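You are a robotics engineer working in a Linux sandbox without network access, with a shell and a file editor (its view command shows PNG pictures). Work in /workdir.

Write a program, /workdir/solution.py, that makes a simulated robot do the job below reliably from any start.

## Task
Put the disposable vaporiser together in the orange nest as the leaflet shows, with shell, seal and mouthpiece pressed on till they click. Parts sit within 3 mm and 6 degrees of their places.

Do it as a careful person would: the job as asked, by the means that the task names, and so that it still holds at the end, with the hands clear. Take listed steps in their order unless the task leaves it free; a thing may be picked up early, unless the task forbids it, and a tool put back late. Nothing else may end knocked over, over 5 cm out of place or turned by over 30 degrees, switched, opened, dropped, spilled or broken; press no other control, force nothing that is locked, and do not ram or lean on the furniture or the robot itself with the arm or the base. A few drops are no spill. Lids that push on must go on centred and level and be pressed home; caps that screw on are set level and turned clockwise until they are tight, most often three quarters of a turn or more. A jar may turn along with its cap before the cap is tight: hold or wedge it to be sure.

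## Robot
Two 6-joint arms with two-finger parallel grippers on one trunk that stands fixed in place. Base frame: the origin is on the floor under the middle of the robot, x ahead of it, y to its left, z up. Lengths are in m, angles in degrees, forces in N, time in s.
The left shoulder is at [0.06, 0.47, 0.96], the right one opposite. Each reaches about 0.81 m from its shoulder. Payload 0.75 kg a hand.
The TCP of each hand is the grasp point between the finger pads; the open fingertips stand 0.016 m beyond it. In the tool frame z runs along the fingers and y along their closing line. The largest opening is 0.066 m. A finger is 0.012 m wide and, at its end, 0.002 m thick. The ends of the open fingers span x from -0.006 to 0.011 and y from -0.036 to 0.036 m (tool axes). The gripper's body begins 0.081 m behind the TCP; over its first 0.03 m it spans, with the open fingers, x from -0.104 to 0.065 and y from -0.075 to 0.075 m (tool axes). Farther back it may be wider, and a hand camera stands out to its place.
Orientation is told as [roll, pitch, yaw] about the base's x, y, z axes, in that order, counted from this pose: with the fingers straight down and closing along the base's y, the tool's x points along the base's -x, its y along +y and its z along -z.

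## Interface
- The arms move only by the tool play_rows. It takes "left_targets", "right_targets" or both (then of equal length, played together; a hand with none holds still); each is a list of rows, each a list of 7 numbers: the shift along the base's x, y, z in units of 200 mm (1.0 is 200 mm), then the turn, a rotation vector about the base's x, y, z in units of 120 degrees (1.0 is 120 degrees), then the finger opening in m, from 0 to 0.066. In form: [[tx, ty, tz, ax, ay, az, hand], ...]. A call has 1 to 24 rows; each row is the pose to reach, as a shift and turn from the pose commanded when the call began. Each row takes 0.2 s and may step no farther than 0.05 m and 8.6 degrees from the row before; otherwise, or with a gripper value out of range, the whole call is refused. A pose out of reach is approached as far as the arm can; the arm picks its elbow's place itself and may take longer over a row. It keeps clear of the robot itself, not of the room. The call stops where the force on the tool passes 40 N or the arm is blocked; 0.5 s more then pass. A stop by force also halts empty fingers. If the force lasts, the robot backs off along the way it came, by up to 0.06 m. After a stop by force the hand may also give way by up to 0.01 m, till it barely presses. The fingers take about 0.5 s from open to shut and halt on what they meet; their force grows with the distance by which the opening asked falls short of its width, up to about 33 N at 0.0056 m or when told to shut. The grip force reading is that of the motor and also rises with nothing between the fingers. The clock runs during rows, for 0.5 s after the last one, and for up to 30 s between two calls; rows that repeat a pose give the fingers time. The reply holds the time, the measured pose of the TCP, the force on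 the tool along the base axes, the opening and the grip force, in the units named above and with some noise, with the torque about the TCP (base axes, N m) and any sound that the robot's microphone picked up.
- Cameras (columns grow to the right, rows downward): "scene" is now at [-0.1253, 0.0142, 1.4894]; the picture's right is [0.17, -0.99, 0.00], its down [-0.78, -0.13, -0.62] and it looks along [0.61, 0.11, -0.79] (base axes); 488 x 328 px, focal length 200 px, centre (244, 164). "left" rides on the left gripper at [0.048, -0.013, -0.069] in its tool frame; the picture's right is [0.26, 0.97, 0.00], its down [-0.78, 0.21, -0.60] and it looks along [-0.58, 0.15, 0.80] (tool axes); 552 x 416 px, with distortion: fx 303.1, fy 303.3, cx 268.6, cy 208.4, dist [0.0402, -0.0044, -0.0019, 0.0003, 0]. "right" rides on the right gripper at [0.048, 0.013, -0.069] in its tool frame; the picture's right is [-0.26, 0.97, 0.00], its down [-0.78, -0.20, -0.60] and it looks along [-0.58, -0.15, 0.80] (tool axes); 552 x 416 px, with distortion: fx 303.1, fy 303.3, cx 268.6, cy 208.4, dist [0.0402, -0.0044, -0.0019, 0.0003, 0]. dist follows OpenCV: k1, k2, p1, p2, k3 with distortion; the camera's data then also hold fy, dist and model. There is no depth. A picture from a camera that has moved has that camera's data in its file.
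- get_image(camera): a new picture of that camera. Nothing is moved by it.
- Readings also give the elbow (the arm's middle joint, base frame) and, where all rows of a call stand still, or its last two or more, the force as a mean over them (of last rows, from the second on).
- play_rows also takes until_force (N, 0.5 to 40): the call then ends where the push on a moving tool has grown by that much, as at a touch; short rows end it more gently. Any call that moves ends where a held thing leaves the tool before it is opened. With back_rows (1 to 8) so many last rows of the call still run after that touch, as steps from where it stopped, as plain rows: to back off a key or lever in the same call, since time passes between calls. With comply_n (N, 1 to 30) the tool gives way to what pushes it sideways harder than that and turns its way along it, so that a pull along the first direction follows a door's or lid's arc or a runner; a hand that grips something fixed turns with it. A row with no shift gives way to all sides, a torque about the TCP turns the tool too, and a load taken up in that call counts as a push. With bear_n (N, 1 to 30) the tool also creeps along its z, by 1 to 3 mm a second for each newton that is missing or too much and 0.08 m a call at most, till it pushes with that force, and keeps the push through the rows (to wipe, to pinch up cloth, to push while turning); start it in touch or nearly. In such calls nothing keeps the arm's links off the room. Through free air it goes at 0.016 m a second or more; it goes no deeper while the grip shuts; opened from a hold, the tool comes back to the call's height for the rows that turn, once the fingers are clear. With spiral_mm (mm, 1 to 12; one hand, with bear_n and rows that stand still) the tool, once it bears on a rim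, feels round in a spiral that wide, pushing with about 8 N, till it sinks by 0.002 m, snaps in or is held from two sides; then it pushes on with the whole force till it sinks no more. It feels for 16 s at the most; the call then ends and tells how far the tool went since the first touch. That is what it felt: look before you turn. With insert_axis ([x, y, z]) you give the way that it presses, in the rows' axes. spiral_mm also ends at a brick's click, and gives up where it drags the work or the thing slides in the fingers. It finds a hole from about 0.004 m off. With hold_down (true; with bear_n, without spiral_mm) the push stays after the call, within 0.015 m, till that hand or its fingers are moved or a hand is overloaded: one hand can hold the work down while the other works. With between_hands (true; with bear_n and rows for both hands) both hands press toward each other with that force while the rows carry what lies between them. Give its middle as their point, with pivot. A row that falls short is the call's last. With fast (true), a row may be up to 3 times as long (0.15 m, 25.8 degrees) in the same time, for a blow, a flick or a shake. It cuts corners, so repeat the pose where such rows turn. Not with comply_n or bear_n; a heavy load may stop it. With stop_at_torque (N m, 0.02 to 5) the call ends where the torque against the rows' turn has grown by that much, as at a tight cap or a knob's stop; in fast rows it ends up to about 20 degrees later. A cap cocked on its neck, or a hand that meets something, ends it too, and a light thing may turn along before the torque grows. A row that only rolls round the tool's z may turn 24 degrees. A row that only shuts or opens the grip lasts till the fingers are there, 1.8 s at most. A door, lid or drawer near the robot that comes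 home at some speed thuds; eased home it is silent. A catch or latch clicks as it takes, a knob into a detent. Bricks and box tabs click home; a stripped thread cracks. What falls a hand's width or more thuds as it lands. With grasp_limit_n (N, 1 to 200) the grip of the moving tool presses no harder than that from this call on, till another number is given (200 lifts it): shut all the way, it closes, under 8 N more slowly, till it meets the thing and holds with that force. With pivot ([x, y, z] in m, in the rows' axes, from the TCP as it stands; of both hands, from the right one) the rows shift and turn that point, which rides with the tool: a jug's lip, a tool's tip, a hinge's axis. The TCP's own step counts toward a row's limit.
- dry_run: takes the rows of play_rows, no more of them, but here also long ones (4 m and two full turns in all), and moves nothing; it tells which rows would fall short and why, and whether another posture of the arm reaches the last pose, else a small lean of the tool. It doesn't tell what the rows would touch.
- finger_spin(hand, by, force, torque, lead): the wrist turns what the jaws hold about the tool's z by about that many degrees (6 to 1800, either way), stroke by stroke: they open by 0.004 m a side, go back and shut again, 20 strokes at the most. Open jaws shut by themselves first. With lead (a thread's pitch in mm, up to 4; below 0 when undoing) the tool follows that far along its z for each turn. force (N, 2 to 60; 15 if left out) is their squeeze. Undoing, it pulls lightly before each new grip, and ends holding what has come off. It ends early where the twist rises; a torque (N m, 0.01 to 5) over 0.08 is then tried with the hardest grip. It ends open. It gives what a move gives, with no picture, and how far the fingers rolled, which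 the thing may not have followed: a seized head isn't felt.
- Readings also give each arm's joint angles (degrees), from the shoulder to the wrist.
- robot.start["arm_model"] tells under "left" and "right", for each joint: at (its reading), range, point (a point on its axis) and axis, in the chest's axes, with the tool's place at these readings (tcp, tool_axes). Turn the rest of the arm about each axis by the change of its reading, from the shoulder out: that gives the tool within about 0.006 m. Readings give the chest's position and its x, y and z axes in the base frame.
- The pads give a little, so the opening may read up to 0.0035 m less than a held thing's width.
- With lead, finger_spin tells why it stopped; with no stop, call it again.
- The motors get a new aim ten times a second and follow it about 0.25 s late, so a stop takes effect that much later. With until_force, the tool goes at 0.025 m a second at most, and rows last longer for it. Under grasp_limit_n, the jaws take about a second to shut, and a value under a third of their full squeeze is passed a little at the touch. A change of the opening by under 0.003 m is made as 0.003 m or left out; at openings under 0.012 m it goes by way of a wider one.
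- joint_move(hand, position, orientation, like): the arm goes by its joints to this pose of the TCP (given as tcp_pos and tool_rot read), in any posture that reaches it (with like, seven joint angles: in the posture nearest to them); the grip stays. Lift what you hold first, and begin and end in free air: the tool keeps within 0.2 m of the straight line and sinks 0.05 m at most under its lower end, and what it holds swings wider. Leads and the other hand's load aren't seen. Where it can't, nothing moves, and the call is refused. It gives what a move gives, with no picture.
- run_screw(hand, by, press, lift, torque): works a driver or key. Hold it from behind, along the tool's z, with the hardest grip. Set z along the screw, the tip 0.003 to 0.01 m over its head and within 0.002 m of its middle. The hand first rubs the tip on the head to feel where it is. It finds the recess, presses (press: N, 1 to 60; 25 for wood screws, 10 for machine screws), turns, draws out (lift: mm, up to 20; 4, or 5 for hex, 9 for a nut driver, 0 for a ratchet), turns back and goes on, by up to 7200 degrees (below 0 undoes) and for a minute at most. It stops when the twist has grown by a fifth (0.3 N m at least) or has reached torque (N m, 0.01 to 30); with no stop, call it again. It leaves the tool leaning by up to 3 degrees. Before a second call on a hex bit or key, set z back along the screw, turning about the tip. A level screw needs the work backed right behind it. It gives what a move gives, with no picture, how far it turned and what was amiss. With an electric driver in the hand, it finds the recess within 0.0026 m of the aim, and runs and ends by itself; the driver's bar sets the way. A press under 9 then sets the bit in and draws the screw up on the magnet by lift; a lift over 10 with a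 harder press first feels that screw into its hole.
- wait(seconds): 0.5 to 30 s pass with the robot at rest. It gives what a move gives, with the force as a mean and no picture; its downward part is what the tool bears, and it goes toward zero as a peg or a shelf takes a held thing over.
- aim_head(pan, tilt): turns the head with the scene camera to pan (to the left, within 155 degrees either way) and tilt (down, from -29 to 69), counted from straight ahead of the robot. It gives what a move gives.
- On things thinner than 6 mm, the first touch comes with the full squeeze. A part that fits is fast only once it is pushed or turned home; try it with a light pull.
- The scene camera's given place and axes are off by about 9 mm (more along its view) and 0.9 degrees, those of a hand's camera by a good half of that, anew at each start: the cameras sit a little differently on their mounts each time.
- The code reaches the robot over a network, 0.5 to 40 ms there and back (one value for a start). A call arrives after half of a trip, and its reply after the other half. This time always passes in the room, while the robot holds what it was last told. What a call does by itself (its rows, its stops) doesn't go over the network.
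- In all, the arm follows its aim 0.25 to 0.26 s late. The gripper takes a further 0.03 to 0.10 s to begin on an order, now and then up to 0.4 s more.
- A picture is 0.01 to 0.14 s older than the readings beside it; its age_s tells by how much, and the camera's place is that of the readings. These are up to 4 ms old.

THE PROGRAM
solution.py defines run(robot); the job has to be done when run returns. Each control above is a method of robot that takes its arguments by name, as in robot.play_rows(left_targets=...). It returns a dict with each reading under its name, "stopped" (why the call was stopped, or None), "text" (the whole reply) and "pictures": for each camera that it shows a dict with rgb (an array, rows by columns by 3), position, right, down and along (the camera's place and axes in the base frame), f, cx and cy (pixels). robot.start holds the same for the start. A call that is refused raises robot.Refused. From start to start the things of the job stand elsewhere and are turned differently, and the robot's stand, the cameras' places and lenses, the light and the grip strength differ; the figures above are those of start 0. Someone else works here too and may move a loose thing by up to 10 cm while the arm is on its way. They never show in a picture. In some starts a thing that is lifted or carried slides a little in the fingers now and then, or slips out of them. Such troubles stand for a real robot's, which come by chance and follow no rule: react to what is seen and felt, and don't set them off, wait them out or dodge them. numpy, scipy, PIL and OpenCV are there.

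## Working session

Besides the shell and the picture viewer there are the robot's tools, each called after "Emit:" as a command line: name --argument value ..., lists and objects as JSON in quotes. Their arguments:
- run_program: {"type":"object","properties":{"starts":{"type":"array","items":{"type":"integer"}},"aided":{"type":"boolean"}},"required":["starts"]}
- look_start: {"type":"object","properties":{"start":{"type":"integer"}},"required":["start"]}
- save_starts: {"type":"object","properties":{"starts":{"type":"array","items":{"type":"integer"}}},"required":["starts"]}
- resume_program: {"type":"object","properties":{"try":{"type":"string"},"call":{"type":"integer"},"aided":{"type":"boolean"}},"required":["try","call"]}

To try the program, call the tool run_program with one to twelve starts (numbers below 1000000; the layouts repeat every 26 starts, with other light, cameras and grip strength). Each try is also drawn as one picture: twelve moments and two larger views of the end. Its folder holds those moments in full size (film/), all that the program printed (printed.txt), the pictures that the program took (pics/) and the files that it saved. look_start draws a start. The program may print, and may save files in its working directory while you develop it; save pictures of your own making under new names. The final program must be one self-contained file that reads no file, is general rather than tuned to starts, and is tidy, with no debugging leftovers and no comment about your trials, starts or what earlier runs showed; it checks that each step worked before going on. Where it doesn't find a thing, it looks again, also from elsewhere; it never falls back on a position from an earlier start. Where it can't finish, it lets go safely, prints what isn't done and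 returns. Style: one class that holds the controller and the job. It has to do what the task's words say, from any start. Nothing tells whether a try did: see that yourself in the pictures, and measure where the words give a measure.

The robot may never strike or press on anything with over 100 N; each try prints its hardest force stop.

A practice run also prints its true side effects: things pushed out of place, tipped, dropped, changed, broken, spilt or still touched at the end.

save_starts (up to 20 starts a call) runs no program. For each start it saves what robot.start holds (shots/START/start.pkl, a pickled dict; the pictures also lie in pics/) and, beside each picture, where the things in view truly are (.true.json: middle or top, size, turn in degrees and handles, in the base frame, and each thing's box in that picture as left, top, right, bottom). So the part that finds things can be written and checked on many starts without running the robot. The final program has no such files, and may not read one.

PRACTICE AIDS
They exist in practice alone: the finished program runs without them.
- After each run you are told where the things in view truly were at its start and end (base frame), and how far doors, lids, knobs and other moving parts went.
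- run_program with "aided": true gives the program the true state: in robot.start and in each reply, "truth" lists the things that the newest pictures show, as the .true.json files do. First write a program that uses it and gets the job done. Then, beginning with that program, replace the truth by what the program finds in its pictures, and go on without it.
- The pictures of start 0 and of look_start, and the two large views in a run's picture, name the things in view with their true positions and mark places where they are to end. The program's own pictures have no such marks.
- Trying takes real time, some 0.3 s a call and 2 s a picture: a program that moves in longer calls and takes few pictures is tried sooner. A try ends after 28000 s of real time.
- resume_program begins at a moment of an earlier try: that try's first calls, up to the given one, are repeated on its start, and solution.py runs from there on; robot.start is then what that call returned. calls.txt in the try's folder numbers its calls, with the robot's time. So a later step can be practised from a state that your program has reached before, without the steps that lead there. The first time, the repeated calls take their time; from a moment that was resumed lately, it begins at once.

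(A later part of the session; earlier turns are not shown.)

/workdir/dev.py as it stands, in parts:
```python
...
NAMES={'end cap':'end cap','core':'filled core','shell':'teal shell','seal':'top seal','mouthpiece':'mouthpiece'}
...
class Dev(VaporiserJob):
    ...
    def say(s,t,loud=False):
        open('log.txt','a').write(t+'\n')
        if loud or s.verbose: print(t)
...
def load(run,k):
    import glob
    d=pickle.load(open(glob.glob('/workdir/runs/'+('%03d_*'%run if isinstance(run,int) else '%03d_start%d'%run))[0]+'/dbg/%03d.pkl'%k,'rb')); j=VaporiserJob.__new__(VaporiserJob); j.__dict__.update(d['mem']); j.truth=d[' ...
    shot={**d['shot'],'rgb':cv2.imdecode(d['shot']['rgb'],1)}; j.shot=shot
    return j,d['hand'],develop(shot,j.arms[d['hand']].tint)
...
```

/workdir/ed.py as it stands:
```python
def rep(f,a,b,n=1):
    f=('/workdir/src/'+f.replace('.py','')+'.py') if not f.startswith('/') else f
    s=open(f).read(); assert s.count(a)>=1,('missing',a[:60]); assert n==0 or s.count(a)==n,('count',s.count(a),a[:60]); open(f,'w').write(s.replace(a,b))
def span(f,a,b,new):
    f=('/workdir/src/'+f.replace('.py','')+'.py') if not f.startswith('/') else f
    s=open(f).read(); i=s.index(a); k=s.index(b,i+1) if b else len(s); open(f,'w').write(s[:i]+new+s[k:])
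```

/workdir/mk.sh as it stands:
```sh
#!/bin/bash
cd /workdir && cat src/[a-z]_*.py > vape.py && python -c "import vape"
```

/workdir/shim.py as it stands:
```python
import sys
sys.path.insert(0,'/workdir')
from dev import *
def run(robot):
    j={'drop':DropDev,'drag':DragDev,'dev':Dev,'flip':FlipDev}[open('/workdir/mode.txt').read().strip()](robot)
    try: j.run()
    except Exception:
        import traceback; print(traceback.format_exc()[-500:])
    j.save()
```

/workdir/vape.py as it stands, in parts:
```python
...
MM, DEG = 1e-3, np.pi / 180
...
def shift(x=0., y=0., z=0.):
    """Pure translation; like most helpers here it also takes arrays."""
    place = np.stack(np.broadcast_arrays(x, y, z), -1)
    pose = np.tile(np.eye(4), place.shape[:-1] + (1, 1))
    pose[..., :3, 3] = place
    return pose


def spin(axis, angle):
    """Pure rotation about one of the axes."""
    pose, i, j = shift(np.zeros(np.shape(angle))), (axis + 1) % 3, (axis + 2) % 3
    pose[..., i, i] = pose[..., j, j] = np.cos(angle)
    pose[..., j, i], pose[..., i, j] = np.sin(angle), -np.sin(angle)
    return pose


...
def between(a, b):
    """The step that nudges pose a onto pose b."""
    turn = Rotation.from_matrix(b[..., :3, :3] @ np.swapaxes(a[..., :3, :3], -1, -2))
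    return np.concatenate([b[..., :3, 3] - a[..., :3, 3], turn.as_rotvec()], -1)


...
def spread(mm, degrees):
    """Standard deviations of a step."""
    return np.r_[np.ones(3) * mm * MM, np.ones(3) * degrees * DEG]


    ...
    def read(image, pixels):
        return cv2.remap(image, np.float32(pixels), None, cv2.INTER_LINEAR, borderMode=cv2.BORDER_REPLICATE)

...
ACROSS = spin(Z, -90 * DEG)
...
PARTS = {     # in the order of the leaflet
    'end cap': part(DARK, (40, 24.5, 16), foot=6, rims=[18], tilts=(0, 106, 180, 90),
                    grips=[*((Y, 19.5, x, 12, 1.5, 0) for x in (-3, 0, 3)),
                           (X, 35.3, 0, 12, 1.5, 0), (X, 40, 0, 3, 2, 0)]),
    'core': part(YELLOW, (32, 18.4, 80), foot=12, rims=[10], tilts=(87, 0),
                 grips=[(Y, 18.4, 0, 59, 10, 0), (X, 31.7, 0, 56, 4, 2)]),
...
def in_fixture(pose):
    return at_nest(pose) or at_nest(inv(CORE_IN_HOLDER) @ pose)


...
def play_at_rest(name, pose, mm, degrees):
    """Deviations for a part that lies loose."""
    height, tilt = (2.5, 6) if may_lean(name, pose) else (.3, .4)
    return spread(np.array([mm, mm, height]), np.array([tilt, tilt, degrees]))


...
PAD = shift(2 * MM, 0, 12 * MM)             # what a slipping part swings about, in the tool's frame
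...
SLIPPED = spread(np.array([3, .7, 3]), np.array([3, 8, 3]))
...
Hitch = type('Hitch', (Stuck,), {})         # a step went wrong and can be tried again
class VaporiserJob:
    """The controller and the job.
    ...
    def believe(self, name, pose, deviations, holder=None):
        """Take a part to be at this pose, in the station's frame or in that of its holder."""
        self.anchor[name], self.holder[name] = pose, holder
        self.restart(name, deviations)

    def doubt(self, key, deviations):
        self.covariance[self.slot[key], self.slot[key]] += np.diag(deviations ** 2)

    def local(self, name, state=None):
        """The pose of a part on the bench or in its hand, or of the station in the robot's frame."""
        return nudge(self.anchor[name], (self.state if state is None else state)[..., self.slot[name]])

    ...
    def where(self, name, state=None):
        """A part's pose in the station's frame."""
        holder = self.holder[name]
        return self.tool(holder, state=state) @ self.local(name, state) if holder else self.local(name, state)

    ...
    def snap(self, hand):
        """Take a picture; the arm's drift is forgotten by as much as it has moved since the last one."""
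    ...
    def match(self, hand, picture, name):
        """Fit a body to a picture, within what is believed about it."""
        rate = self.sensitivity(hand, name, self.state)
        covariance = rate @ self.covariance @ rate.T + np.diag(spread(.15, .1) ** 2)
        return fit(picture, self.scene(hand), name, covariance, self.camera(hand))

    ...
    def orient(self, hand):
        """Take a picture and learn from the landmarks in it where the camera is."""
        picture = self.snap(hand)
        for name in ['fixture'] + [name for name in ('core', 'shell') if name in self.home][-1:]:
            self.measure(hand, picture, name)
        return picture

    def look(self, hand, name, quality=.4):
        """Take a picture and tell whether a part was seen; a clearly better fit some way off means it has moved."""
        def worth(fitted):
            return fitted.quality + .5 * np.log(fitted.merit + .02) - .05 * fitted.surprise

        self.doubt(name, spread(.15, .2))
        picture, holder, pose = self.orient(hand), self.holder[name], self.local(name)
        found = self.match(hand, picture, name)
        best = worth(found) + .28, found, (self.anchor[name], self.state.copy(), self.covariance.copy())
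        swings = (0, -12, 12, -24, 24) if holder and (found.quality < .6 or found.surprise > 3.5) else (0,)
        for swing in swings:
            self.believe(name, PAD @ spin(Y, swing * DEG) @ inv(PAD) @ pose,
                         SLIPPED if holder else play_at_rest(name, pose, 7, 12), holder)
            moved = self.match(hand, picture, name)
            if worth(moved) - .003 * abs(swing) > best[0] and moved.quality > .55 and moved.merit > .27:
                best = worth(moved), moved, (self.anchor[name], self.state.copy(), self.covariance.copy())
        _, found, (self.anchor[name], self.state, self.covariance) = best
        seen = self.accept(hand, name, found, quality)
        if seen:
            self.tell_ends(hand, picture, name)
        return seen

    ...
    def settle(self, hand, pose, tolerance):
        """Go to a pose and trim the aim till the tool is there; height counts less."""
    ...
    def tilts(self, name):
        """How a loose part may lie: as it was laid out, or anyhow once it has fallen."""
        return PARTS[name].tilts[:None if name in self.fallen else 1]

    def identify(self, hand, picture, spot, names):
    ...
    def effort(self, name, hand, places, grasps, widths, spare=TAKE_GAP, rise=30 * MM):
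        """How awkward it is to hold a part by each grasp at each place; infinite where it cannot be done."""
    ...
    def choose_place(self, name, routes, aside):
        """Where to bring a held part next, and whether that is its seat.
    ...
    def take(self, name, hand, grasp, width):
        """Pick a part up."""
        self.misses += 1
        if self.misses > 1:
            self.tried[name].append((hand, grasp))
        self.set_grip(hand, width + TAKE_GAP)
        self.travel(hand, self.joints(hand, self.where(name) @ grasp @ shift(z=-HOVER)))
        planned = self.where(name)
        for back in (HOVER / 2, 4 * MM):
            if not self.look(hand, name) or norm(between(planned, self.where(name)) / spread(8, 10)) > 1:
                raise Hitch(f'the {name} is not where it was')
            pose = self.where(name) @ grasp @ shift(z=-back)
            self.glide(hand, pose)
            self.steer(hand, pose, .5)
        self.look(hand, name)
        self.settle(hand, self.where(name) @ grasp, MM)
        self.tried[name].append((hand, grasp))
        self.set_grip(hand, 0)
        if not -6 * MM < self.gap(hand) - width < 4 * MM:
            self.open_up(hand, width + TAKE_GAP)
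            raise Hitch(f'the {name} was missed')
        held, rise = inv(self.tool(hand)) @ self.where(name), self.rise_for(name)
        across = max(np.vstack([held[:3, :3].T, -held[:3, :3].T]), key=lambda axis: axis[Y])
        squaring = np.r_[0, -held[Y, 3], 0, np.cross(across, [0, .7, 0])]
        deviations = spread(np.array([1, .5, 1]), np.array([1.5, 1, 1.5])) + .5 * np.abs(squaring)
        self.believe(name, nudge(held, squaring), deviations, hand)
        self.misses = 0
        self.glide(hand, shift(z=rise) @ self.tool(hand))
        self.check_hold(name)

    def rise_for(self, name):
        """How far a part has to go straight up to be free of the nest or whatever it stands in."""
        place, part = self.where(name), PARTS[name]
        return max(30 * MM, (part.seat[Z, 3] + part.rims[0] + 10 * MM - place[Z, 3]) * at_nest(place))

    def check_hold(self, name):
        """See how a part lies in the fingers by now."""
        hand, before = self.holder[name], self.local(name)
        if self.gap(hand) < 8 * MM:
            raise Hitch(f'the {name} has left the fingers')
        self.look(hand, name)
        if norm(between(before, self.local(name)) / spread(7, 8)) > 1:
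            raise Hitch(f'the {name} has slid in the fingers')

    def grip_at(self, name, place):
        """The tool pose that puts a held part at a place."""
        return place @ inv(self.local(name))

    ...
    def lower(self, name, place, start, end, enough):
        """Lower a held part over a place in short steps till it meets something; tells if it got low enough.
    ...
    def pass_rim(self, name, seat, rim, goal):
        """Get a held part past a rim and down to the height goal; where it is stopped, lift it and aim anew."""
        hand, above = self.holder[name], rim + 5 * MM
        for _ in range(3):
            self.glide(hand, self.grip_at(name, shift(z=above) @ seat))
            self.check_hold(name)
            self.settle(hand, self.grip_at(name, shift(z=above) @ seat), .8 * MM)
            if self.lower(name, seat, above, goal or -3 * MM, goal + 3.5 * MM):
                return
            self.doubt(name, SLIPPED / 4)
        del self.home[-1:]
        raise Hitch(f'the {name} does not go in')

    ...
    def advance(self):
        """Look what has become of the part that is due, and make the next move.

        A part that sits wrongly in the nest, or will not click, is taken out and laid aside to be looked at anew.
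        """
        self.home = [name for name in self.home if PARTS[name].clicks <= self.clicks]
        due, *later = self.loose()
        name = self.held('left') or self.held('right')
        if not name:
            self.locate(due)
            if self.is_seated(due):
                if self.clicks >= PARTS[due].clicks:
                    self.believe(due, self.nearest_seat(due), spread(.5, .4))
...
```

```bash
cd /workdir && cat > hs.py <<'E'
# statistics of looks at held parts in logged runs
import glob,pickle,re,sys,collections
rows=[]
for d in sorted(glob.glob('runs/0*_start*')):
    r=int(d[5:8])
    if r<int(sys.argv[1]): continue
    try: L=open(d+'/log.txt').read().split('\n')
    except FileNotFoundError: continue
    for l in L:
        m=re.match(r'\s+pic(\d+) c(\d+) (\w) (end cap|core|shell|seal|mouthpiece)\s+(ok|BAD) +(.*)',l)
        if not m: continue
        try: mem=pickle.load(open(d+'/dbg/%03d.pkl'%int(m[1]),'rb'))['mem']
        except Exception: continue
        if mem['holder'].get(m[4]):
            F=re.findall(r'(\*?)n(\d+) q([\d.]+) m([\d.]+) s([\d.]+)',m[6]); f=next((f for f in F if f[0]),F[0])
            rows.append((d[5:],int(m[1]),m[4],m[5],int(f[1]),float(f[2]),float(f[3]),float(f[4]),bool(f[0]),l[l.find('ERR'):] if 'ERR' in l else ''))
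pickle.dump(rows,open('held.pkl','wb'))
import numpy as np
for n in('end cap','core','shell','seal','mouthpiece'):
    R=[r for r in rows if r[2]==n]; print(n,len(R),'BAD',sum(r[3]=='BAD' for r in R),'q',np.percentile([r[5] for r in R],[0,2,10,50]).round(2),'m',np.percentile([r[6] for r in R],[0,2,10,50]).round(2),'n',np.percentile([r[4] for r in R],[0,2,10,50]))
for r in rows:
    if r[3]=='BAD' or r[5]<.5: print(r)
E
python hs.py 26
```

```text
end cap 129 BAD 0 q [0.44 0.5  0.54 0.72] m [0.27 0.31 0.35 0.42] n [36.   64.12 69.   77.  ]
core 104 BAD 0 q [0.31 0.64 0.75 0.83] m [0.19 0.42 0.47 0.54] n [ 98.  135.  150.3 174. ]
shell 246 BAD 3 q [0.27 0.43 0.66 0.83] m [0.18 0.28 0.4  0.59] n [144.  151.5 175.  286.5]
seal 136 BAD 0 q [0.66 0.69 0.78 0.93] m [0.34 0.37 0.42 0.51] n [ 89.  91.  94. 117.]
mouthpiece 165 BAD 2 q [0.07 0.42 0.56 0.85] m [0.09 0.29 0.35 0.45] n [45.  69.  75.4 93. ]
('026_start12', 83, 'mouthpiece', 'ok', 101, 0.44, 0.29, 0.7, False, 'ERR [-0.7 -0.9 -0.2] y-0 t1')
('026_start12', 85, 'mouthpiece', 'BAD', 91, 0.31, 0.29, 0.8, False, 'ERR [ 0.2 -0.1  0.6] y0 t-2')
('026_start13', 46, 'shell', 'ok', 254, 0.43, 0.26, 0.8, False, 'ERR [-0.2  0.6  0.4] y-1 t-0')
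('026_start15', 45, 'core', 'ok', 156, 0.31, 0.19, 1.8, False, 'ERR [-0.2 -0.2 -0.1] y-0 t-1')
('026_start5', 31, 'end cap', 'ok', 78, 0.49, 0.41, 0.8, False, 'ERR [0.1 0.7 0.7] y0 t-2')
('026_start5', 46, 'shell', 'ok', 237, 0.27, 0.18, 4.1, False, 'ERR [-0.5  0.2  0.2] y-0 t-0')
('026_start5', 52, 'shell', 'ok', 281, 0.43, 0.27, 2.8, False, 'ERR [0.  0.5 0.9] y0 t-1')
('026_start7', 44, 'shell', 'ok', 333, 0.34, 0.27, 2.8, False, 'ERR [-0.2  1.8  4.7] y-0 t7')
('026_start7', 79, 'mouthpiece', 'ok', 83, 0.44, 0.32, 0.8, False, 'ERR [ 6.1  2.8 -2.3] y-2 t-10')
('026_start7', 80, 'mouthpiece', 'ok', 95, 0.23, 0.27, 1.1, False, 'ERR [-0.1  0.3  0.1] y-0 t-1')
('027_start14', 79, 'mouthpiece', 'ok', 84, 0.43, 0.36, 1.4, False, 'ERR [-0.7 -0.4  0.6] y0 t-2')
('027_start2', 34, 'end cap', 'ok', 63, 0.44, 0.36, 1.2, False, 'ERR [0.1 0.  0.4] y1 t-4')
('027_start22', 59, 'shell', 'ok', 167, 0.47, 0.34, 0.6, False, 'ERR [0.7 0.1 0.3] y-0 t1')
('027_start23', 89, 'mouthpiece', 'ok', 81, 0.41, 0.35, 1.3, False, 'ERR [-0.5  0.3  0.4] y0 t-2')
('027_start3', 85, 'mouthpiece', 'ok', 84, 0.46, 0.33, 1.6, False, 'ERR [-0.2  0.3  0.7] y0 t-1')
('028_start4', 118, 'mouthpiece', 'ok', 93, 0.43, 0.33, 5.8, False, 'ERR [-2.  -2.9  1. ] y-1 t6')
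('028_start4', 121, 'mouthpiece', 'ok', 73, 0.46, 0.34, 0.9, False, 'ERR [ 0.4 -0.5 -0. ] y0 t-2')
('033_start52003', 82, 'mouthpiece', 'ok', 95, 0.46, 0.34, 2.3, False, 'ERR [ 1.8 -1.4 -0.1] y-1 t2')
('033_start52003', 84, 'mouthpiece', 'ok', 69, 0.43, 0.34, 1.6, False, 'ERR [-0.3  0.7  0.9] y-0 t-2')
('034_start12', 31, 'end cap', 'ok', 69, 0.46, 0.27, 2.5, False, 'ERR [-0.2  0.2  4.6] y1 t-2')
('034_start12', 52, 'shell', 'ok', 300, 0.48, 0.35, 0.5, False, 'ERR [-0.4  0.1  0.3] y0 t-1')
('034_start12', 53, 'shell', 'BAD', 251, 0.36, 0.37, 0.8, False, 'ERR [ 0.1  0.4 -0.2] y-0 t-180')
('034_start12', 54, 'shell', 'BAD', 253, 0.38, 0.37, 0.6, False, 'ERR [ 0.1 -0.5  0.2] y0 t-180')
('034_start12', 55, 'shell', 'BAD', 265, 0.4, 0.34, 0.5, False, 'ERR [-0.1  0.1 -0.1] y0 t-180')
('034_start12', 111, 'mouthpiece', 'BAD', 97, 0.07, 0.09, 2.3, False, 'ERR [-1.2 -0.2  3.3] y0 t-10')
('034_start12', 112, 'mouthpiece', 'ok', 95, 0.49, 0.19, 6.0, False, 'ERR [ 0.3 -0.7  2.6] y-0 t-8')
('034_start52003', 46, 'shell', 'ok', 315, 0.46, 0.35, 1.7, False, 'ERR [ 0.2 -0.2 -0.1] y-0 t0')
('034_start52003', 47, 'shell', 'ok', 294, 0.45, 0.39, 0.8, False, 'ERR [1.2 0.4 0.2] y0 t-180')
('034_start52003', 48, 'shell', 'ok', 286, 0.46, 0.4, 0.4, False, 'ERR [0.7 0.5 0.4] y0 t-180')
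('034_start52003', 49, 'shell', 'ok', 302, 0.46, 0.36, 0.5, False, 'ERR [ 0.6 -0.4  0.3] y-0 t-180')
('034_start52003', 105, 'mouthpiece', 'ok', 70, 0.45, 0.34, 2.3, False, 'ERR [0.  0.6 0.7] y0 t-1')
```

```bash
cd /workdir && cp -r src src_035 && cat ed.py && python - <<'E'
from ed import *
import glob
print([f for f in glob.glob('src/*.py')])
E
grep -n "swings\|def tilts\|def check_hold\|def pass_rim\|routes, aside" src/*.py
```

```text
def rep(f,a,b,n=1):
    f=('/workdir/src/'+f.replace('.py','')+'.py') if not f.startswith('/') else f
    s=open(f).read(); assert s.count(a)>=1,('missing',a[:60]); assert n==0 or s.count(a)==n,('count',s.count(a),a[:60]); open(f,'w').write(s.replace(a,b))
def span(f,a,b,new):
    f=('/workdir/src/'+f.replace('.py','')+'.py') if not f.startswith('/') else f
    s=open(f).read(); i=s.index(a); k=s.index(b,i+1) if b else len(s); open(f,'w').write(s[:i]+new+s[k:])
['src/b_shapes.py', 'src/a_head.py', 'src/c_vision.py', 'src/d_station.py', 'src/f_find.py', 'src/e_job.py', 'src/g_plan.py', 'src/h_work.py']
src/e_job.py:10:PAD = shift(2 * MM, 0, 12 * MM)             # what a slipping part swings about, in the tool's frame
src/e_job.py:185:        swings = (0, -12, 12, -24, 24) if holder and (found.quality < .6 or found.surprise > 3.5) else (0,)
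src/e_job.py:186:        for swing in swings:
src/f_find.py:45:    def tilts(self, name):
src/g_plan.py:108:    def choose_place(self, name, routes, aside):
src/h_work.py:52:    def check_hold(self, name):
src/h_work.py:114:    def pass_rim(self, name, seat, rim, goal):
src/h_work.py:220:        routes, aside = self.routes(name), name != due
src/h_work.py:227:        place, home = self.choose_place(name, routes, aside)
```

```bash
cd /workdir && export OMP_NUM_THREADS=1 OPENBLAS_NUM_THREADS=1 && python - <<'E'
from ed import *
span('e_job','    def look(self, hand, name, quality=.4):','        _, found, (self.anchor[name]','''    def look(self, hand, name, quality=.4):
        """Take a picture and tell whether a part was seen; a clearly better fit some way off means it has moved.

        If the first fit is poor, the part is also sought swung round in the fingers, or tipped in the fixture.
        """
        def worth(fitted):
            return fitted.quality + .5 * np.log(fitted.merit + .02) - .05 * fitted.surprise

        self.doubt(name, spread(.15, .2))
        picture, holder, pose = self.orient(hand), self.holder[name], self.local(name)
        found = self.match(hand, picture, name)
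        best = worth(found) + .28, found, (self.anchor[name], self.state.copy(), self.covariance.copy())
        pivot = PAD if holder else pose @ shift(z=-PARTS[name].half[Z]) @ ACROSS
        widest = (96 if holder else 36 * in_fixture(pose)) * (found.quality < .6 or found.surprise > 3.5)
        for swing in sorted(range(-widest, widest + 1, 12), key=abs):
            self.believe(name, pivot @ spin(Y, swing * DEG) @ inv(pivot) @ pose,
                         SLIPPED if holder else play_at_rest(name, pose, 7, 12), holder)
            moved = self.match(hand, picture, name)
            if worth(moved) - .003 * abs(swing) > best[0] and moved.quality > .55 and moved.merit > .27:
                best = worth(moved), moved, (self.anchor[name], self.state.copy(), self.covariance.copy())
''')
E
./mk.sh; cat > sw.py <<'E'
# offline: looks at held / seated parts with a falsified belief
import sys,glob,re,pickle,copy,time
from dev import *
def cases(kind):
    out=[]
    for d in sorted(glob.glob('runs/0*_start*')):
        r=int(d[5:8])
        if r not in(26,27,28): continue
        try: L=open(d+'/log.txt').read().split('\n')
        except FileNotFoundError: continue
        for l in L:
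            m=re.match(r'\s+pic(\d+) c(\d+) (\w) (end cap|core|shell|seal|mouthpiece)\s+(ok|BAD) +(.*)',l)
            if m and '||' in l: out.append((r,int(d.split('start')[1]),int(m[1]),m[4]))
    return out
def looked(run,st,k,name,swing):
    j,h,pic=load((run,st),k); j.__dict__.setdefault('misses',0)
    j.snap=lambda hand:pic; j.fits=[]
    if name not in j.holder: return None
    holder=j.holder[name]; pose=j.local(name)
    if not holder and not in_fixture(pose): return None
    if swing:
        pivot=PAD if holder else pose@shift(z=-PARTS[name].half[Z])@ACROSS
        pivot=pivot@shift(*np.random.default_rng(k).normal(size=3)*[2e-3,0,2e-3])
        j.anchor[name]=pivot@spin(Y,swing*DEG)@inv(pivot)@pose; j.state[j.slot[name]]=0
    Q=[]; m0=j.match
    def match(hand,p,n):
        f=m0(hand,p,n)
        if n==name: Q.append(f.quality)
        return f
    j.match=match
    seen=j.look(h,name); return holder,pose,j.local(name),seen,Q
if __name__=='__main__':
    part=int(sys.argv[1]); mode=sys.argv[2]; C=cases(0); R=np.random.default_rng(1); res=[]
    if mode!='none': C=[C[i] for i in R.permutation(len(C))[:int(sys.argv[3])]]
    for c in C[part::2]:
        s=0 if mode=='none' else R.choice([-1,1])*R.uniform(25,80)
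        j,h,pic=load(c[:2],c[2])
        if c[3] not in j.holder: continue
        if not j.holder[c[3]]:
            if not in_fixture(j.local(c[3])): continue
            s=np.sign(s)*(abs(s)-5)*.5
        t=time.time(); r=looked(*c,s)
        if not r: continue
        holder,a,b,seen,Q=r; e=between(a,b); res.append((*c,bool(holder),round(s),seen,round(norm(e[:3])*1e3,1),round(norm(e[3:])/DEG,1),round(Q[0],2),round(max(Q),2),len(Q),round(time.time()-t,1)))
    pickle.dump(res,open('sw_%s_%d.pkl'%(mode,part),'wb'))
E
(timeout 570 python sw.py 0 swing 700 & timeout 570 python sw.py 1 swing 700; wait); cat > swr.py <<'E'
import pickle,sys,numpy as np
R=sum((pickle.load(open('sw_%s_%d.pkl'%(sys.argv[1],k),'rb')) for k in(0,1)),[])
for held in(True,False):
  for n in('end cap','core','shell','seal','mouthpiece'):
    S=[r for r in R if r[3]==n and r[4]==held]
    if not S: continue
    good=[r for r in S if r[6] and r[7]<4 and r[8]<8]; wrong=[r for r in S if r[6] and r not in good]
    print('held' if held else 'nest',n,len(S),'good',len(good),'wrong',len(wrong),'unseen',sum(not r[6] for r in S),'t',max(r[-1] for r in S))
    for r in wrong[:int(sys.argv[2])]: print('     ',r)
E
python swr.py swing 6
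```

```text
held end cap 49 good 33 wrong 16 unseen 0 t 2.0
      (28, 17, 34, 'end cap', True, -41, np.True_, np.float64(2.5), np.float64(17.1), np.float64(0.17), np.float64(0.91), 18, 1.6)
      (26, 11, 43, 'end cap', True, -37, np.True_, np.float64(1.2), np.float64(19.9), np.float64(0.42), np.float64(0.84), 18, 1.6)
      (26, 5, 31, 'end cap', True, -60, np.True_, np.float64(4.7), np.float64(143.2), np.float64(0.03), np.float64(0.69), 18, 1.6)
      (28, 9, 50, 'end cap', True, 65, np.True_, np.float64(3.9), np.float64(22.0), np.float64(0.16), np.float64(0.77), 18, 1.4)
      (28, 4, 34, 'end cap', True, 77, np.True_, np.float64(2.6), np.float64(122.1), np.float64(0.11), np.float64(0.93), 18, 1.3)
      (26, 12, 32, 'end cap', True, -33, np.True_, np.float64(1.9), np.float64(18.4), np.float64(0.03), np.float64(0.73), 18, 1.5)
held core 32 good 32 wrong 0 unseen 0 t 2.4
held shell 66 good 56 wrong 9 unseen 1 t 3.5
      (26, 7, 53, 'shell', True, -47, np.True_, np.float64(5.9), np.float64(9.8), np.float64(0.09), np.float64(0.75), 18, 2.6)
      (26, 22, 70, 'shell', True, 71, np.True_, np.float64(10.0), np.float64(15.2), np.float64(0.16), np.float64(0.84), 18, 2.3)
      (26, 7, 52, 'shell', True, 55, np.True_, np.float64(15.4), np.float64(22.5), np.float64(0.07), np.float64(0.84), 18, 2.4)
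      (26, 18, 57, 'shell', True, 72, np.True_, np.float64(12.9), np.float64(17.6), np.float64(0.06), np.float64(0.69), 18, 2.3)
      (26, 7, 44, 'shell', True, -41, np.True_, np.float64(14.7), np.float64(23.1), np.float64(0.15), np.float64(0.93), 18, 3.0)
      (26, 22, 78, 'shell', True, -36, np.True_, np.float64(5.0), np.float64(2.6), np.float64(0.07), np.float64(0.8), 18, 3.2)
held seal 44 good 39 wrong 5 unseen 0 t 2.6
      (26, 22, 92, 'seal', True, 31, np.True_, np.float64(4.4), np.float64(2.1), np.float64(0.52), np.float64(0.92), 18, 1.7)
      (27, 6, 70, 'seal', True, -28, np.True_, np.float64(1.3), np.float64(28.5), np.float64(0.67), np.float64(0.74), 2, 0.2)
      (28, 0, 94, 'seal', True, -73, np.True_, np.float64(1.7), np.float64(81.4), np.float64(0.34), np.float64(0.84), 18, 1.8)
      (26, 16, 69, 'seal', True, -77, np.True_, np.float64(1.4), np.float64(27.8), np.float64(0.3), np.float64(0.8), 18, 2.4)
      (26, 6, 84, 'seal', True, -51, np.True_, np.float64(3.0), np.float64(38.0), np.float64(0.2), np.float64(0.94), 18, 1.6)
held mouthpiece 44 good 36 wrong 7 unseen 1 t 3.6
      (28, 0, 111, 'mouthpiece', True, 76, np.True_, np.float64(13.5), np.float64(75.7), np.float64(0.45), np.float64(0.61), 18, 1.5)
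      (28, 9, 114, 'mouthpiece', True, 46, np.True_, np.float64(7.4), np.float64(45.0), np.float64(0.79), np.float64(0.8), 2, 0.3)
      (26, 6, 95, 'mouthpiece', True, 32, np.True_, np.float64(4.6), np.float64(31.2), np.float64(0.63), np.float64(0.8), 2, 0.4)
      (28, 4, 105, 'mouthpiece', True, 63, np.True_, np.float64(10.8), np.float64(61.5), np.float64(0.75), np.float64(0.81), 2, 0.2)
      (27, 8, 87, 'mouthpiece', True, -58, np.True_, np.float64(5.7), np.float64(3.1), np.float64(0.15), np.float64(0.8), 18, 1.5)
      (28, 0, 124, 'mouthpiece', True, -61, np.True_, np.float64(5.2), np.float64(0.6), np.float64(0.14), np.float64(0.84), 18, 2.5)
nest end cap 16 good 2 wrong 14 unseen 0 t 0.8
      (28, 9, 44, 'end cap', False, -11, np.True_, np.float64(1.1), np.float64(10.8), np.float64(0.7), np.float64(0.76), 2, 0.3)
      (28, 4, 43, 'end cap', False, -10, np.True_, np.float64(4.4), np.float64(7.4), np.float64(0.57), np.float64(0.87), 8, 0.8)
      (26, 6, 40, 'end cap', False, 11, np.True_, np.float64(3.7), np.float64(9.0), np.float64(0.29), np.float64(0.93), 8, 0.8)
      (26, 22, 40, 'end cap', False, 23, np.True_, np.float64(13.9), np.float64(66.5), np.float64(0.14), np.float64(0.74), 8, 0.6)
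      (28, 17, 36, 'end cap', False, 19, np.True_, np.float64(2.8), np.float64(18.2), np.float64(0.8), np.float64(0.8), 2, 0.3)
      (27, 6, 39, 'end cap', False, 31, np.True_, np.float64(5.0), np.float64(68.7), np.float64(0.52), np.float64(0.79), 8, 0.6)
nest core 58 good 38 wrong 5 unseen 15 t 1.2
      (26, 18, 36, 'core', False, -32, np.True_, np.float64(13.1), np.float64(27.7), np.float64(0.07), np.float64(0.56), 2, 0.3)
      (26, 22, 42, 'core', False, 31, np.True_, np.float64(11.3), np.float64(34.3), np.float64(0.18), np.float64(0.57), 2, 0.2)
      (26, 13, 34, 'core', False, -27, np.True_, np.float64(9.6), np.float64(29.3), np.float64(0.21), np.float64(0.55), 2, 0.3)
      (26, 5, 33, 'core', False, -35, np.True_, np.float64(13.8), np.float64(29.0), np.float64(0.09), np.float64(0.56), 2, 0.3)
      (27, 3, 36, 'core', False, -32, np.True_, np.float64(3.7), np.float64(28.1), np.float64(0.23), np.float64(0.57), 2, 0.4)
nest shell 46 good 32 wrong 2 unseen 12 t 1.5
      (28, 4, 77, 'shell', False, -36, np.True_, np.float64(6.9), np.float64(4.8), np.float64(0.07), np.float64(0.72), 2, 0.4)
      (28, 0, 81, 'shell', False, -29, np.True_, np.float64(21.5), np.float64(31.2), np.float64(0.06), np.float64(0.8), 2, 0.4)
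nest seal 43 good 40 wrong 3 unseen 0 t 1.3
      (26, 12, 69, 'seal', False, 24, np.True_, np.float64(2.6), np.float64(23.1), np.float64(0.61), np.float64(0.63), 2, 0.4)
      (27, 8, 74, 'seal', False, -31, np.True_, np.float64(0.9), np.float64(31.0), np.float64(0.26), np.float64(0.86), 8, 1.2)
      (27, 23, 75, 'seal', False, -36, np.True_, np.float64(1.0), np.float64(31.3), np.float64(0.43), np.float64(0.83), 8, 0.9)
nest mouthpiece 36 good 24 wrong 12 unseen 0 t 1.5
      (26, 22, 107, 'mouthpiece', False, 24, np.True_, np.float64(4.1), np.float64(5.3), np.float64(0.16), np.float64(0.9), 8, 1.2)
      (27, 23, 91, 'mouthpiece', False, -23, np.True_, np.float64(3.2), np.float64(26.4), np.float64(0.41), np.float64(0.91), 8, 1.2)
      (26, 18, 87, 'mouthpiece', False, 24, np.True_, np.float64(6.9), np.float64(17.5), np.float64(0.64), np.float64(0.75), 2, 0.4)
      (26, 15, 97, 'mouthpiece', False, -23, np.True_, np.float64(1.3), np.float64(14.5), np.float64(0.37), np.float64(0.94), 8, 1.3)
      (28, 17, 130, 'mouthpiece', False, 12, np.True_, np.float64(6.8), np.float64(10.9), np.float64(0.43), np.float64(0.83), 8, 1.1)
      (26, 13, 74, 'mouthpiece', False, -36, np.True_, np.float64(2.1), np.float64(14.6), np.float64(0.36), np.float64(0.98), 8, 1.1)
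```

```bash
cd /workdir && export OMP_NUM_THREADS=1 OPENBLAS_NUM_THREADS=1 && python - <<'E'
from ed import *
rep('e_job',"worth(moved) - .003 * abs(swing) > best[0]","worth(moved) - .003 * min(abs(swing), 36) > best[0]")
E
./mk.sh; sed -i 's/round(norm(e\[:3\])\*1e3,1),round(norm(e\[3:\])\/DEG,1),round(Q\[0\],2),round(max(Q),2)/float(round(norm(e[:3])*1e3,1)),float(round(norm(e[3:])\/DEG,1)),float(round(Q[0],2)),float(round(max(Q),2))/; s/round(s),seen,/round(s),bool(seen),/' sw.py
(timeout 570 python sw.py 0 none & timeout 570 python sw.py 1 none; wait); python swr.py none 12
```

```text
held end cap 98 good 95 wrong 3 unseen 0 t 2.0
      (27, 24, 33, 'end cap', True, 0, True, 6.0, 6.1, 0.45, 0.79, 18, 1.5)
      (26, 18, 31, 'end cap', True, 0, True, 4.2, 2.6, 0.6, 0.72, 18, 1.6)
      (28, 21, 35, 'end cap', True, 0, True, 2.4, 17.1, 0.82, 0.86, 2, 0.3)
held core 83 good 82 wrong 1 unseen 0 t 2.5
      (26, 15, 45, 'core', True, 0, True, 0.5, 14.9, 0.33, 0.91, 18, 2.3)
held shell 191 good 187 wrong 4 unseen 0 t 3.1
      (26, 5, 52, 'shell', True, 0, True, 5.2, 0.9, 0.43, 0.81, 18, 2.7)
      (26, 7, 53, 'shell', True, 0, True, 6.6, 4.3, 0.56, 0.83, 18, 2.6)
      (28, 0, 70, 'shell', True, 0, True, 1.6, 8.5, 0.35, 0.97, 18, 2.2)
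      (26, 7, 44, 'shell', True, 0, True, 14.7, 23.1, 0.34, 0.93, 18, 3.0)
held seal 100 good 100 wrong 0 unseen 0 t 2.2
held mouthpiece 111 good 104 wrong 6 unseen 1 t 3.4
      (26, 7, 80, 'mouthpiece', True, 0, True, 7.4, 8.2, 0.22, 0.84, 18, 3.0)
      (28, 4, 112, 'mouthpiece', True, 0, True, 3.0, 15.0, 0.7, 0.7, 2, 0.3)
      (27, 8, 87, 'mouthpiece', True, 0, True, 5.1, 2.4, 0.75, 0.75, 18, 1.6)
      (28, 0, 105, 'mouthpiece', True, 0, True, 0.9, 10.4, 0.93, 0.93, 2, 0.3)
      (28, 0, 124, 'mouthpiece', True, 0, True, 5.2, 0.6, 0.5, 0.85, 18, 3.0)
      (28, 4, 119, 'mouthpiece', True, 0, True, 3.9, 8.0, 0.62, 0.75, 18, 2.9)
nest end cap 50 good 39 wrong 11 unseen 0 t 0.9
      (26, 11, 40, 'end cap', False, 0, True, 4.3, 7.8, 0.77, 0.93, 8, 0.8)
      (26, 16, 34, 'end cap', False, 0, True, 2.8, 9.7, 0.77, 0.96, 8, 0.9)
      (26, 20, 31, 'end cap', False, 0, True, 6.6, 7.1, 0.66, 0.84, 8, 0.7)
      (26, 5, 32, 'end cap', False, 0, True, 4.2, 4.9, 0.72, 0.91, 2, 0.3)
      (26, 6, 40, 'end cap', False, 0, True, 3.7, 9.1, 0.8, 0.93, 8, 0.7)
      (27, 2, 36, 'end cap', False, 0, True, 4.7, 7.2, 0.34, 0.86, 8, 0.8)
      (27, 2, 42, 'end cap', False, 0, True, 6.1, 6.6, 0.59, 0.8, 8, 0.9)
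      (27, 24, 44, 'end cap', False, 0, True, 7.7, 5.1, 0.13, 0.84, 8, 0.9)
      (28, 9, 44, 'end cap', False, 0, True, 4.4, 5.9, 0.59, 0.79, 8, 0.8)
      (27, 2, 35, 'end cap', False, 0, True, 5.5, 6.0, 0.64, 0.86, 8, 0.7)
      (27, 24, 43, 'end cap', False, 0, True, 4.2, 4.5, 0.71, 0.89, 2, 0.3)
nest core 136 good 136 wrong 0 unseen 0 t 1.1
nest shell 106 good 106 wrong 0 unseen 0 t 1.7
nest seal 105 good 105 wrong 0 unseen 0 t 1.5
nest mouthpiece 98 good 94 wrong 4 unseen 0 t 2.3
      (26, 15, 97, 'mouthpiece', False, 0, True, 1.3, 14.7, 0.85, 0.95, 8, 1.4)
      (26, 7, 82, 'mouthpiece', False, 0, True, 0.9, 13.0, 0.61, 0.81, 8, 1.1)
      (26, 12, 87, 'mouthpiece', False, 0, True, 1.1, 9.9, 0.75, 0.94, 8, 1.6)
      (26, 22, 106, 'mouthpiece', False, 0, True, 3.1, 8.0, 0.41, 0.89, 8, 0.8)
```

```bash
cd /workdir && export OMP_NUM_THREADS=1 OPENBLAS_NUM_THREADS=1 && cat > sw2.py <<'E'
# old look against new look on the cases where the wide search ran
import pickle,sys,final_b
from dev import *
R=sum((pickle.load(open('sw_none_%d.pkl'%k,'rb')) for k in(0,1)),[])
R=[r for r in R if r[11]>2]
print(len(R))
for r in R[int(sys.argv[1])::2]:
    out=[]
    for f in(final_b.VaporiserJob.look,VaporiserJob.look):
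        j,h,pic=load(r[:2],r[2]); j.snap=lambda hand:pic; name=r[3]; seen=f(j,h,name); W=j.where(name); t=j.truth[NAMES[name]]
        out.append((W,np.round((W[:3,3]-np.array(t['centre'])+j.true_station[:3,3])*1e3,1),round(np.degrees(np.arccos(W[2,2].clip(-1,1)))-t['tilt']),bool(seen)))
    d=between(out[0][0],out[1][0])
    if norm(d*U)>1: print(r[:5],'old',out[0][1:],'new',out[1][1:],'true tilt',t['tilt'])
E
(python sw2.py 0 > o0.txt & python sw2.py 1 > o1.txt; wait); cat o0.txt o1.txt
```

```text
100
(26, 15, 97, 'mouthpiece', False) old (array([-0.3,  0.6,  0.3]), 1, True) new (array([-1. ,  0.6, -0.9]), 14, True) true tilt 0
(26, 12, 87, 'mouthpiece', False) old (array([ 0. , -0.3,  0. ]), 1, True) new (array([-0.6, -0.5, -0.7]), 9, True) true tilt 0
100
(26, 11, 39, 'end cap', False) old (array([-0.9, -0.4,  0.2]), 3, True) new (array([-2.6, -0.4,  2.3]), 6, True) true tilt 0
```

```bash
cd /workdir && export OMP_NUM_THREADS=1 OPENBLAS_NUM_THREADS=1 && python - <<'E'
from ed import *
rep('e_job','''        pivot = PAD if holder else pose @ shift(z=-PARTS[name].half[Z]) @ ACROSS
        widest = (96 if holder else 36 * in_fixture(pose)) * (found.quality < .6 or found.surprise > 3.5)
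''','''        pivot, widest = PAD, 96 * (found.quality < .6 or found.surprise > 3.5)
        if not holder:
            pivot, widest = pose @ shift(z=-PARTS[name].half[Z]) @ ACROSS, 36 * (found.quality < .4) * in_fixture(pose)
''')
rep('f_find','''        """How a loose part may lie: as it was laid out, or anyhow once it has fallen."""
        return PARTS[name].tilts[:None if name in self.fallen else 1]
''','''        """How a loose part may lie: as it was laid out, or anyhow once it has fallen, a long one even propped up."""
        tilts, long = PARTS[name].tilts, PARTS[name].half[Z] > 30 * MM
        return [*tilts, *([66, 114] if long else [])] if name in self.fallen else tilts[:1]
''')
rep('h_work','''        """See how a part lies in the fingers by now."""''','''        """See how a part lies in the fingers by now; tells whether it could be made out."""''')
rep('h_work','''        self.look(hand, name)
        if norm(between(before, self.local(name)) / spread(7, 8)) > 1:
            raise Hitch(f'the {name} has slid in the fingers')
''','''        seen = self.look(hand, name)
        if norm(between(before, self.local(name)) / spread(7, 8)) > 1:
            raise Hitch(f'the {name} has slid in the fingers')
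        return seen
''')
rep('h_work','''        """Get a held part past a rim and down to the height goal; where it is stopped, lift it and aim anew."""''',
'''        """Get a held part past a rim and down to the height goal, never unseen; where it is stopped, aim anew."""''')
rep('h_work','''            self.check_hold(name)
            self.settle(hand, self.grip_at(name, shift(z=above) @ seat), .8 * MM)
            if self.lower(name, seat, above, goal or -3 * MM, goal + 3.5 * MM):
                return
            self.doubt(name, SLIPPED / 4)
        del self.home[-1:]
''','''            if self.check_hold(name):
                self.settle(hand, self.grip_at(name, shift(z=above) @ seat), .8 * MM)
                if self.lower(name, seat, above, goal or -3 * MM, goal + 3.5 * MM):
                    return
            self.doubt(name, SLIPPED / 4)
        self.misses += 1
        del self.home[-1:]
''')
rep('h_work','''        A part that sits wrongly in the nest, or will not click, is taken out and laid aside to be looked at anew.
''','''        A part that will not go in, sits wrongly or does not click is laid aside to be looked at anew.
''')
rep('h_work','''        place, home = self.choose_place(name, routes, aside)''','''        place, home = self.choose_place(name, routes, aside or self.misses)''')
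E
./mk.sh; cat >> dev.py <<'E'

class SwingDev(Dev):
    """practice only: takes each part at another lean than it then believes, as if it had swung in the fingers"""
    blind=False
    def choose_grasp(s,n,r):
        c=super().choose_grasp(n,r); s.sw=getattr(s,'sw',[]); s.planned=None
        if not c or n in s.sw or (s.blind and n!='shell'): return c
        h,g,w=c; A=np.array([a*b for a in range(30,85,5) for b in(-1,1)]); G=g@PAD@spin(Y,A*DEG)@inv(PAD)
        ok=np.flatnonzero(s.effort(n,h,s.where(n)[None],G,np.full(len(G),w))[0]<6)
        if not len(ok): return c
        k=np.random.default_rng(int(s.reading['clock']*10)).choice(ok); s.planned=g; s.say('SWING %s by %d'%(n,A[k]),True); return h,G[k],w
    def take(s,name,hand,grasp,width):
        super().take(name,hand,grasp,width)
        if s.planned is not None: s.sw.append(name); s.anchor[name]=inv(s.planned)@grasp@s.anchor[name]; s.unlit=s.blind
class BlindDev(SwingDev):
    """practice only: the swung shell is put in unseen, to make a mess that has to be cleared"""
    blind=True; unlit=False
    def check_hold(s,name):
        return True if s.unlit else super().check_hold(name)
    def advance(s):
        try: return super().advance()
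        finally:
            if s.unlit:
                s.unlit=False; s.snap('left'); s.robot.get_image(camera='scene')
                for n in('core','shell'):
                    t=s.robot.truth[NAMES[n]]; s.say('MESS %s true %s yaw%.0f tilt%.0f'%(n,np.round((np.array(t['centre'])-s.true_station[:3,3])*1e3),t['yaw'],t['tilt']),True)
E
sed -i "s/'flip':FlipDev}/'flip':FlipDev,'swing':SwingDev,'blind':BlindDev}/" shim.py; echo swing > mode.txt; cp shim.py solution.py; awk 'length>120' vape.py; grep -n "def advance" -A34 vape.py
```

```text
1431:    def advance(self):
1432-        """Look what has become of the part that is due, and make the next move.
1433-
1434-        A part that will not go in, sits wrongly or does not click is laid aside to be looked at anew.
1435-        """
1436-        self.home = [name for name in self.home if PARTS[name].clicks <= self.clicks]
1437-        due, *later = self.loose()
1438-        name = self.held('left') or self.held('right')
1439-        if not name:
1440-            self.locate(due)
1441-            if self.is_seated(due):
1442-                if self.clicks >= PARTS[due].clicks:
1443-                    self.believe(due, self.nearest_seat(due), spread(.5, .4))
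1444-                    self.misses = 0
1445-                    return self.home.append(due)
1446-                if self.misses < PATIENCE:
1447-                    return self.press(due)
1448-                self.fallen.add(due)
1449-            name = next((other for other in later if norm(self.where(other)[:2, 3]) < 60 * MM), due)
1450-            if name != due:
1451-                self.locate(name)
1452-        routes, aside = self.routes(name), name != due
1453-        if not self.holder[name]:
1454-            choice = self.choose_grasp(name, routes)
1455-            if not choice or self.misses >= PATIENCE and not in_fixture(self.where(name)):
1456-                return self.push_free(name)
1457-            aside |= at_nest(self.where(name))
1458-            self.take(name, *choice)
1459-        place, home = self.choose_place(name, routes, aside or self.misses)
1460-        return (self.insert if home else self.put_down)(name, place)
1461-
1462-    def assemble(self):
1463-        """Fit the parts in the leaflet's order, trying again after each hitch."""
1464-        hitches = []
1465-        for _ in range(60):
```

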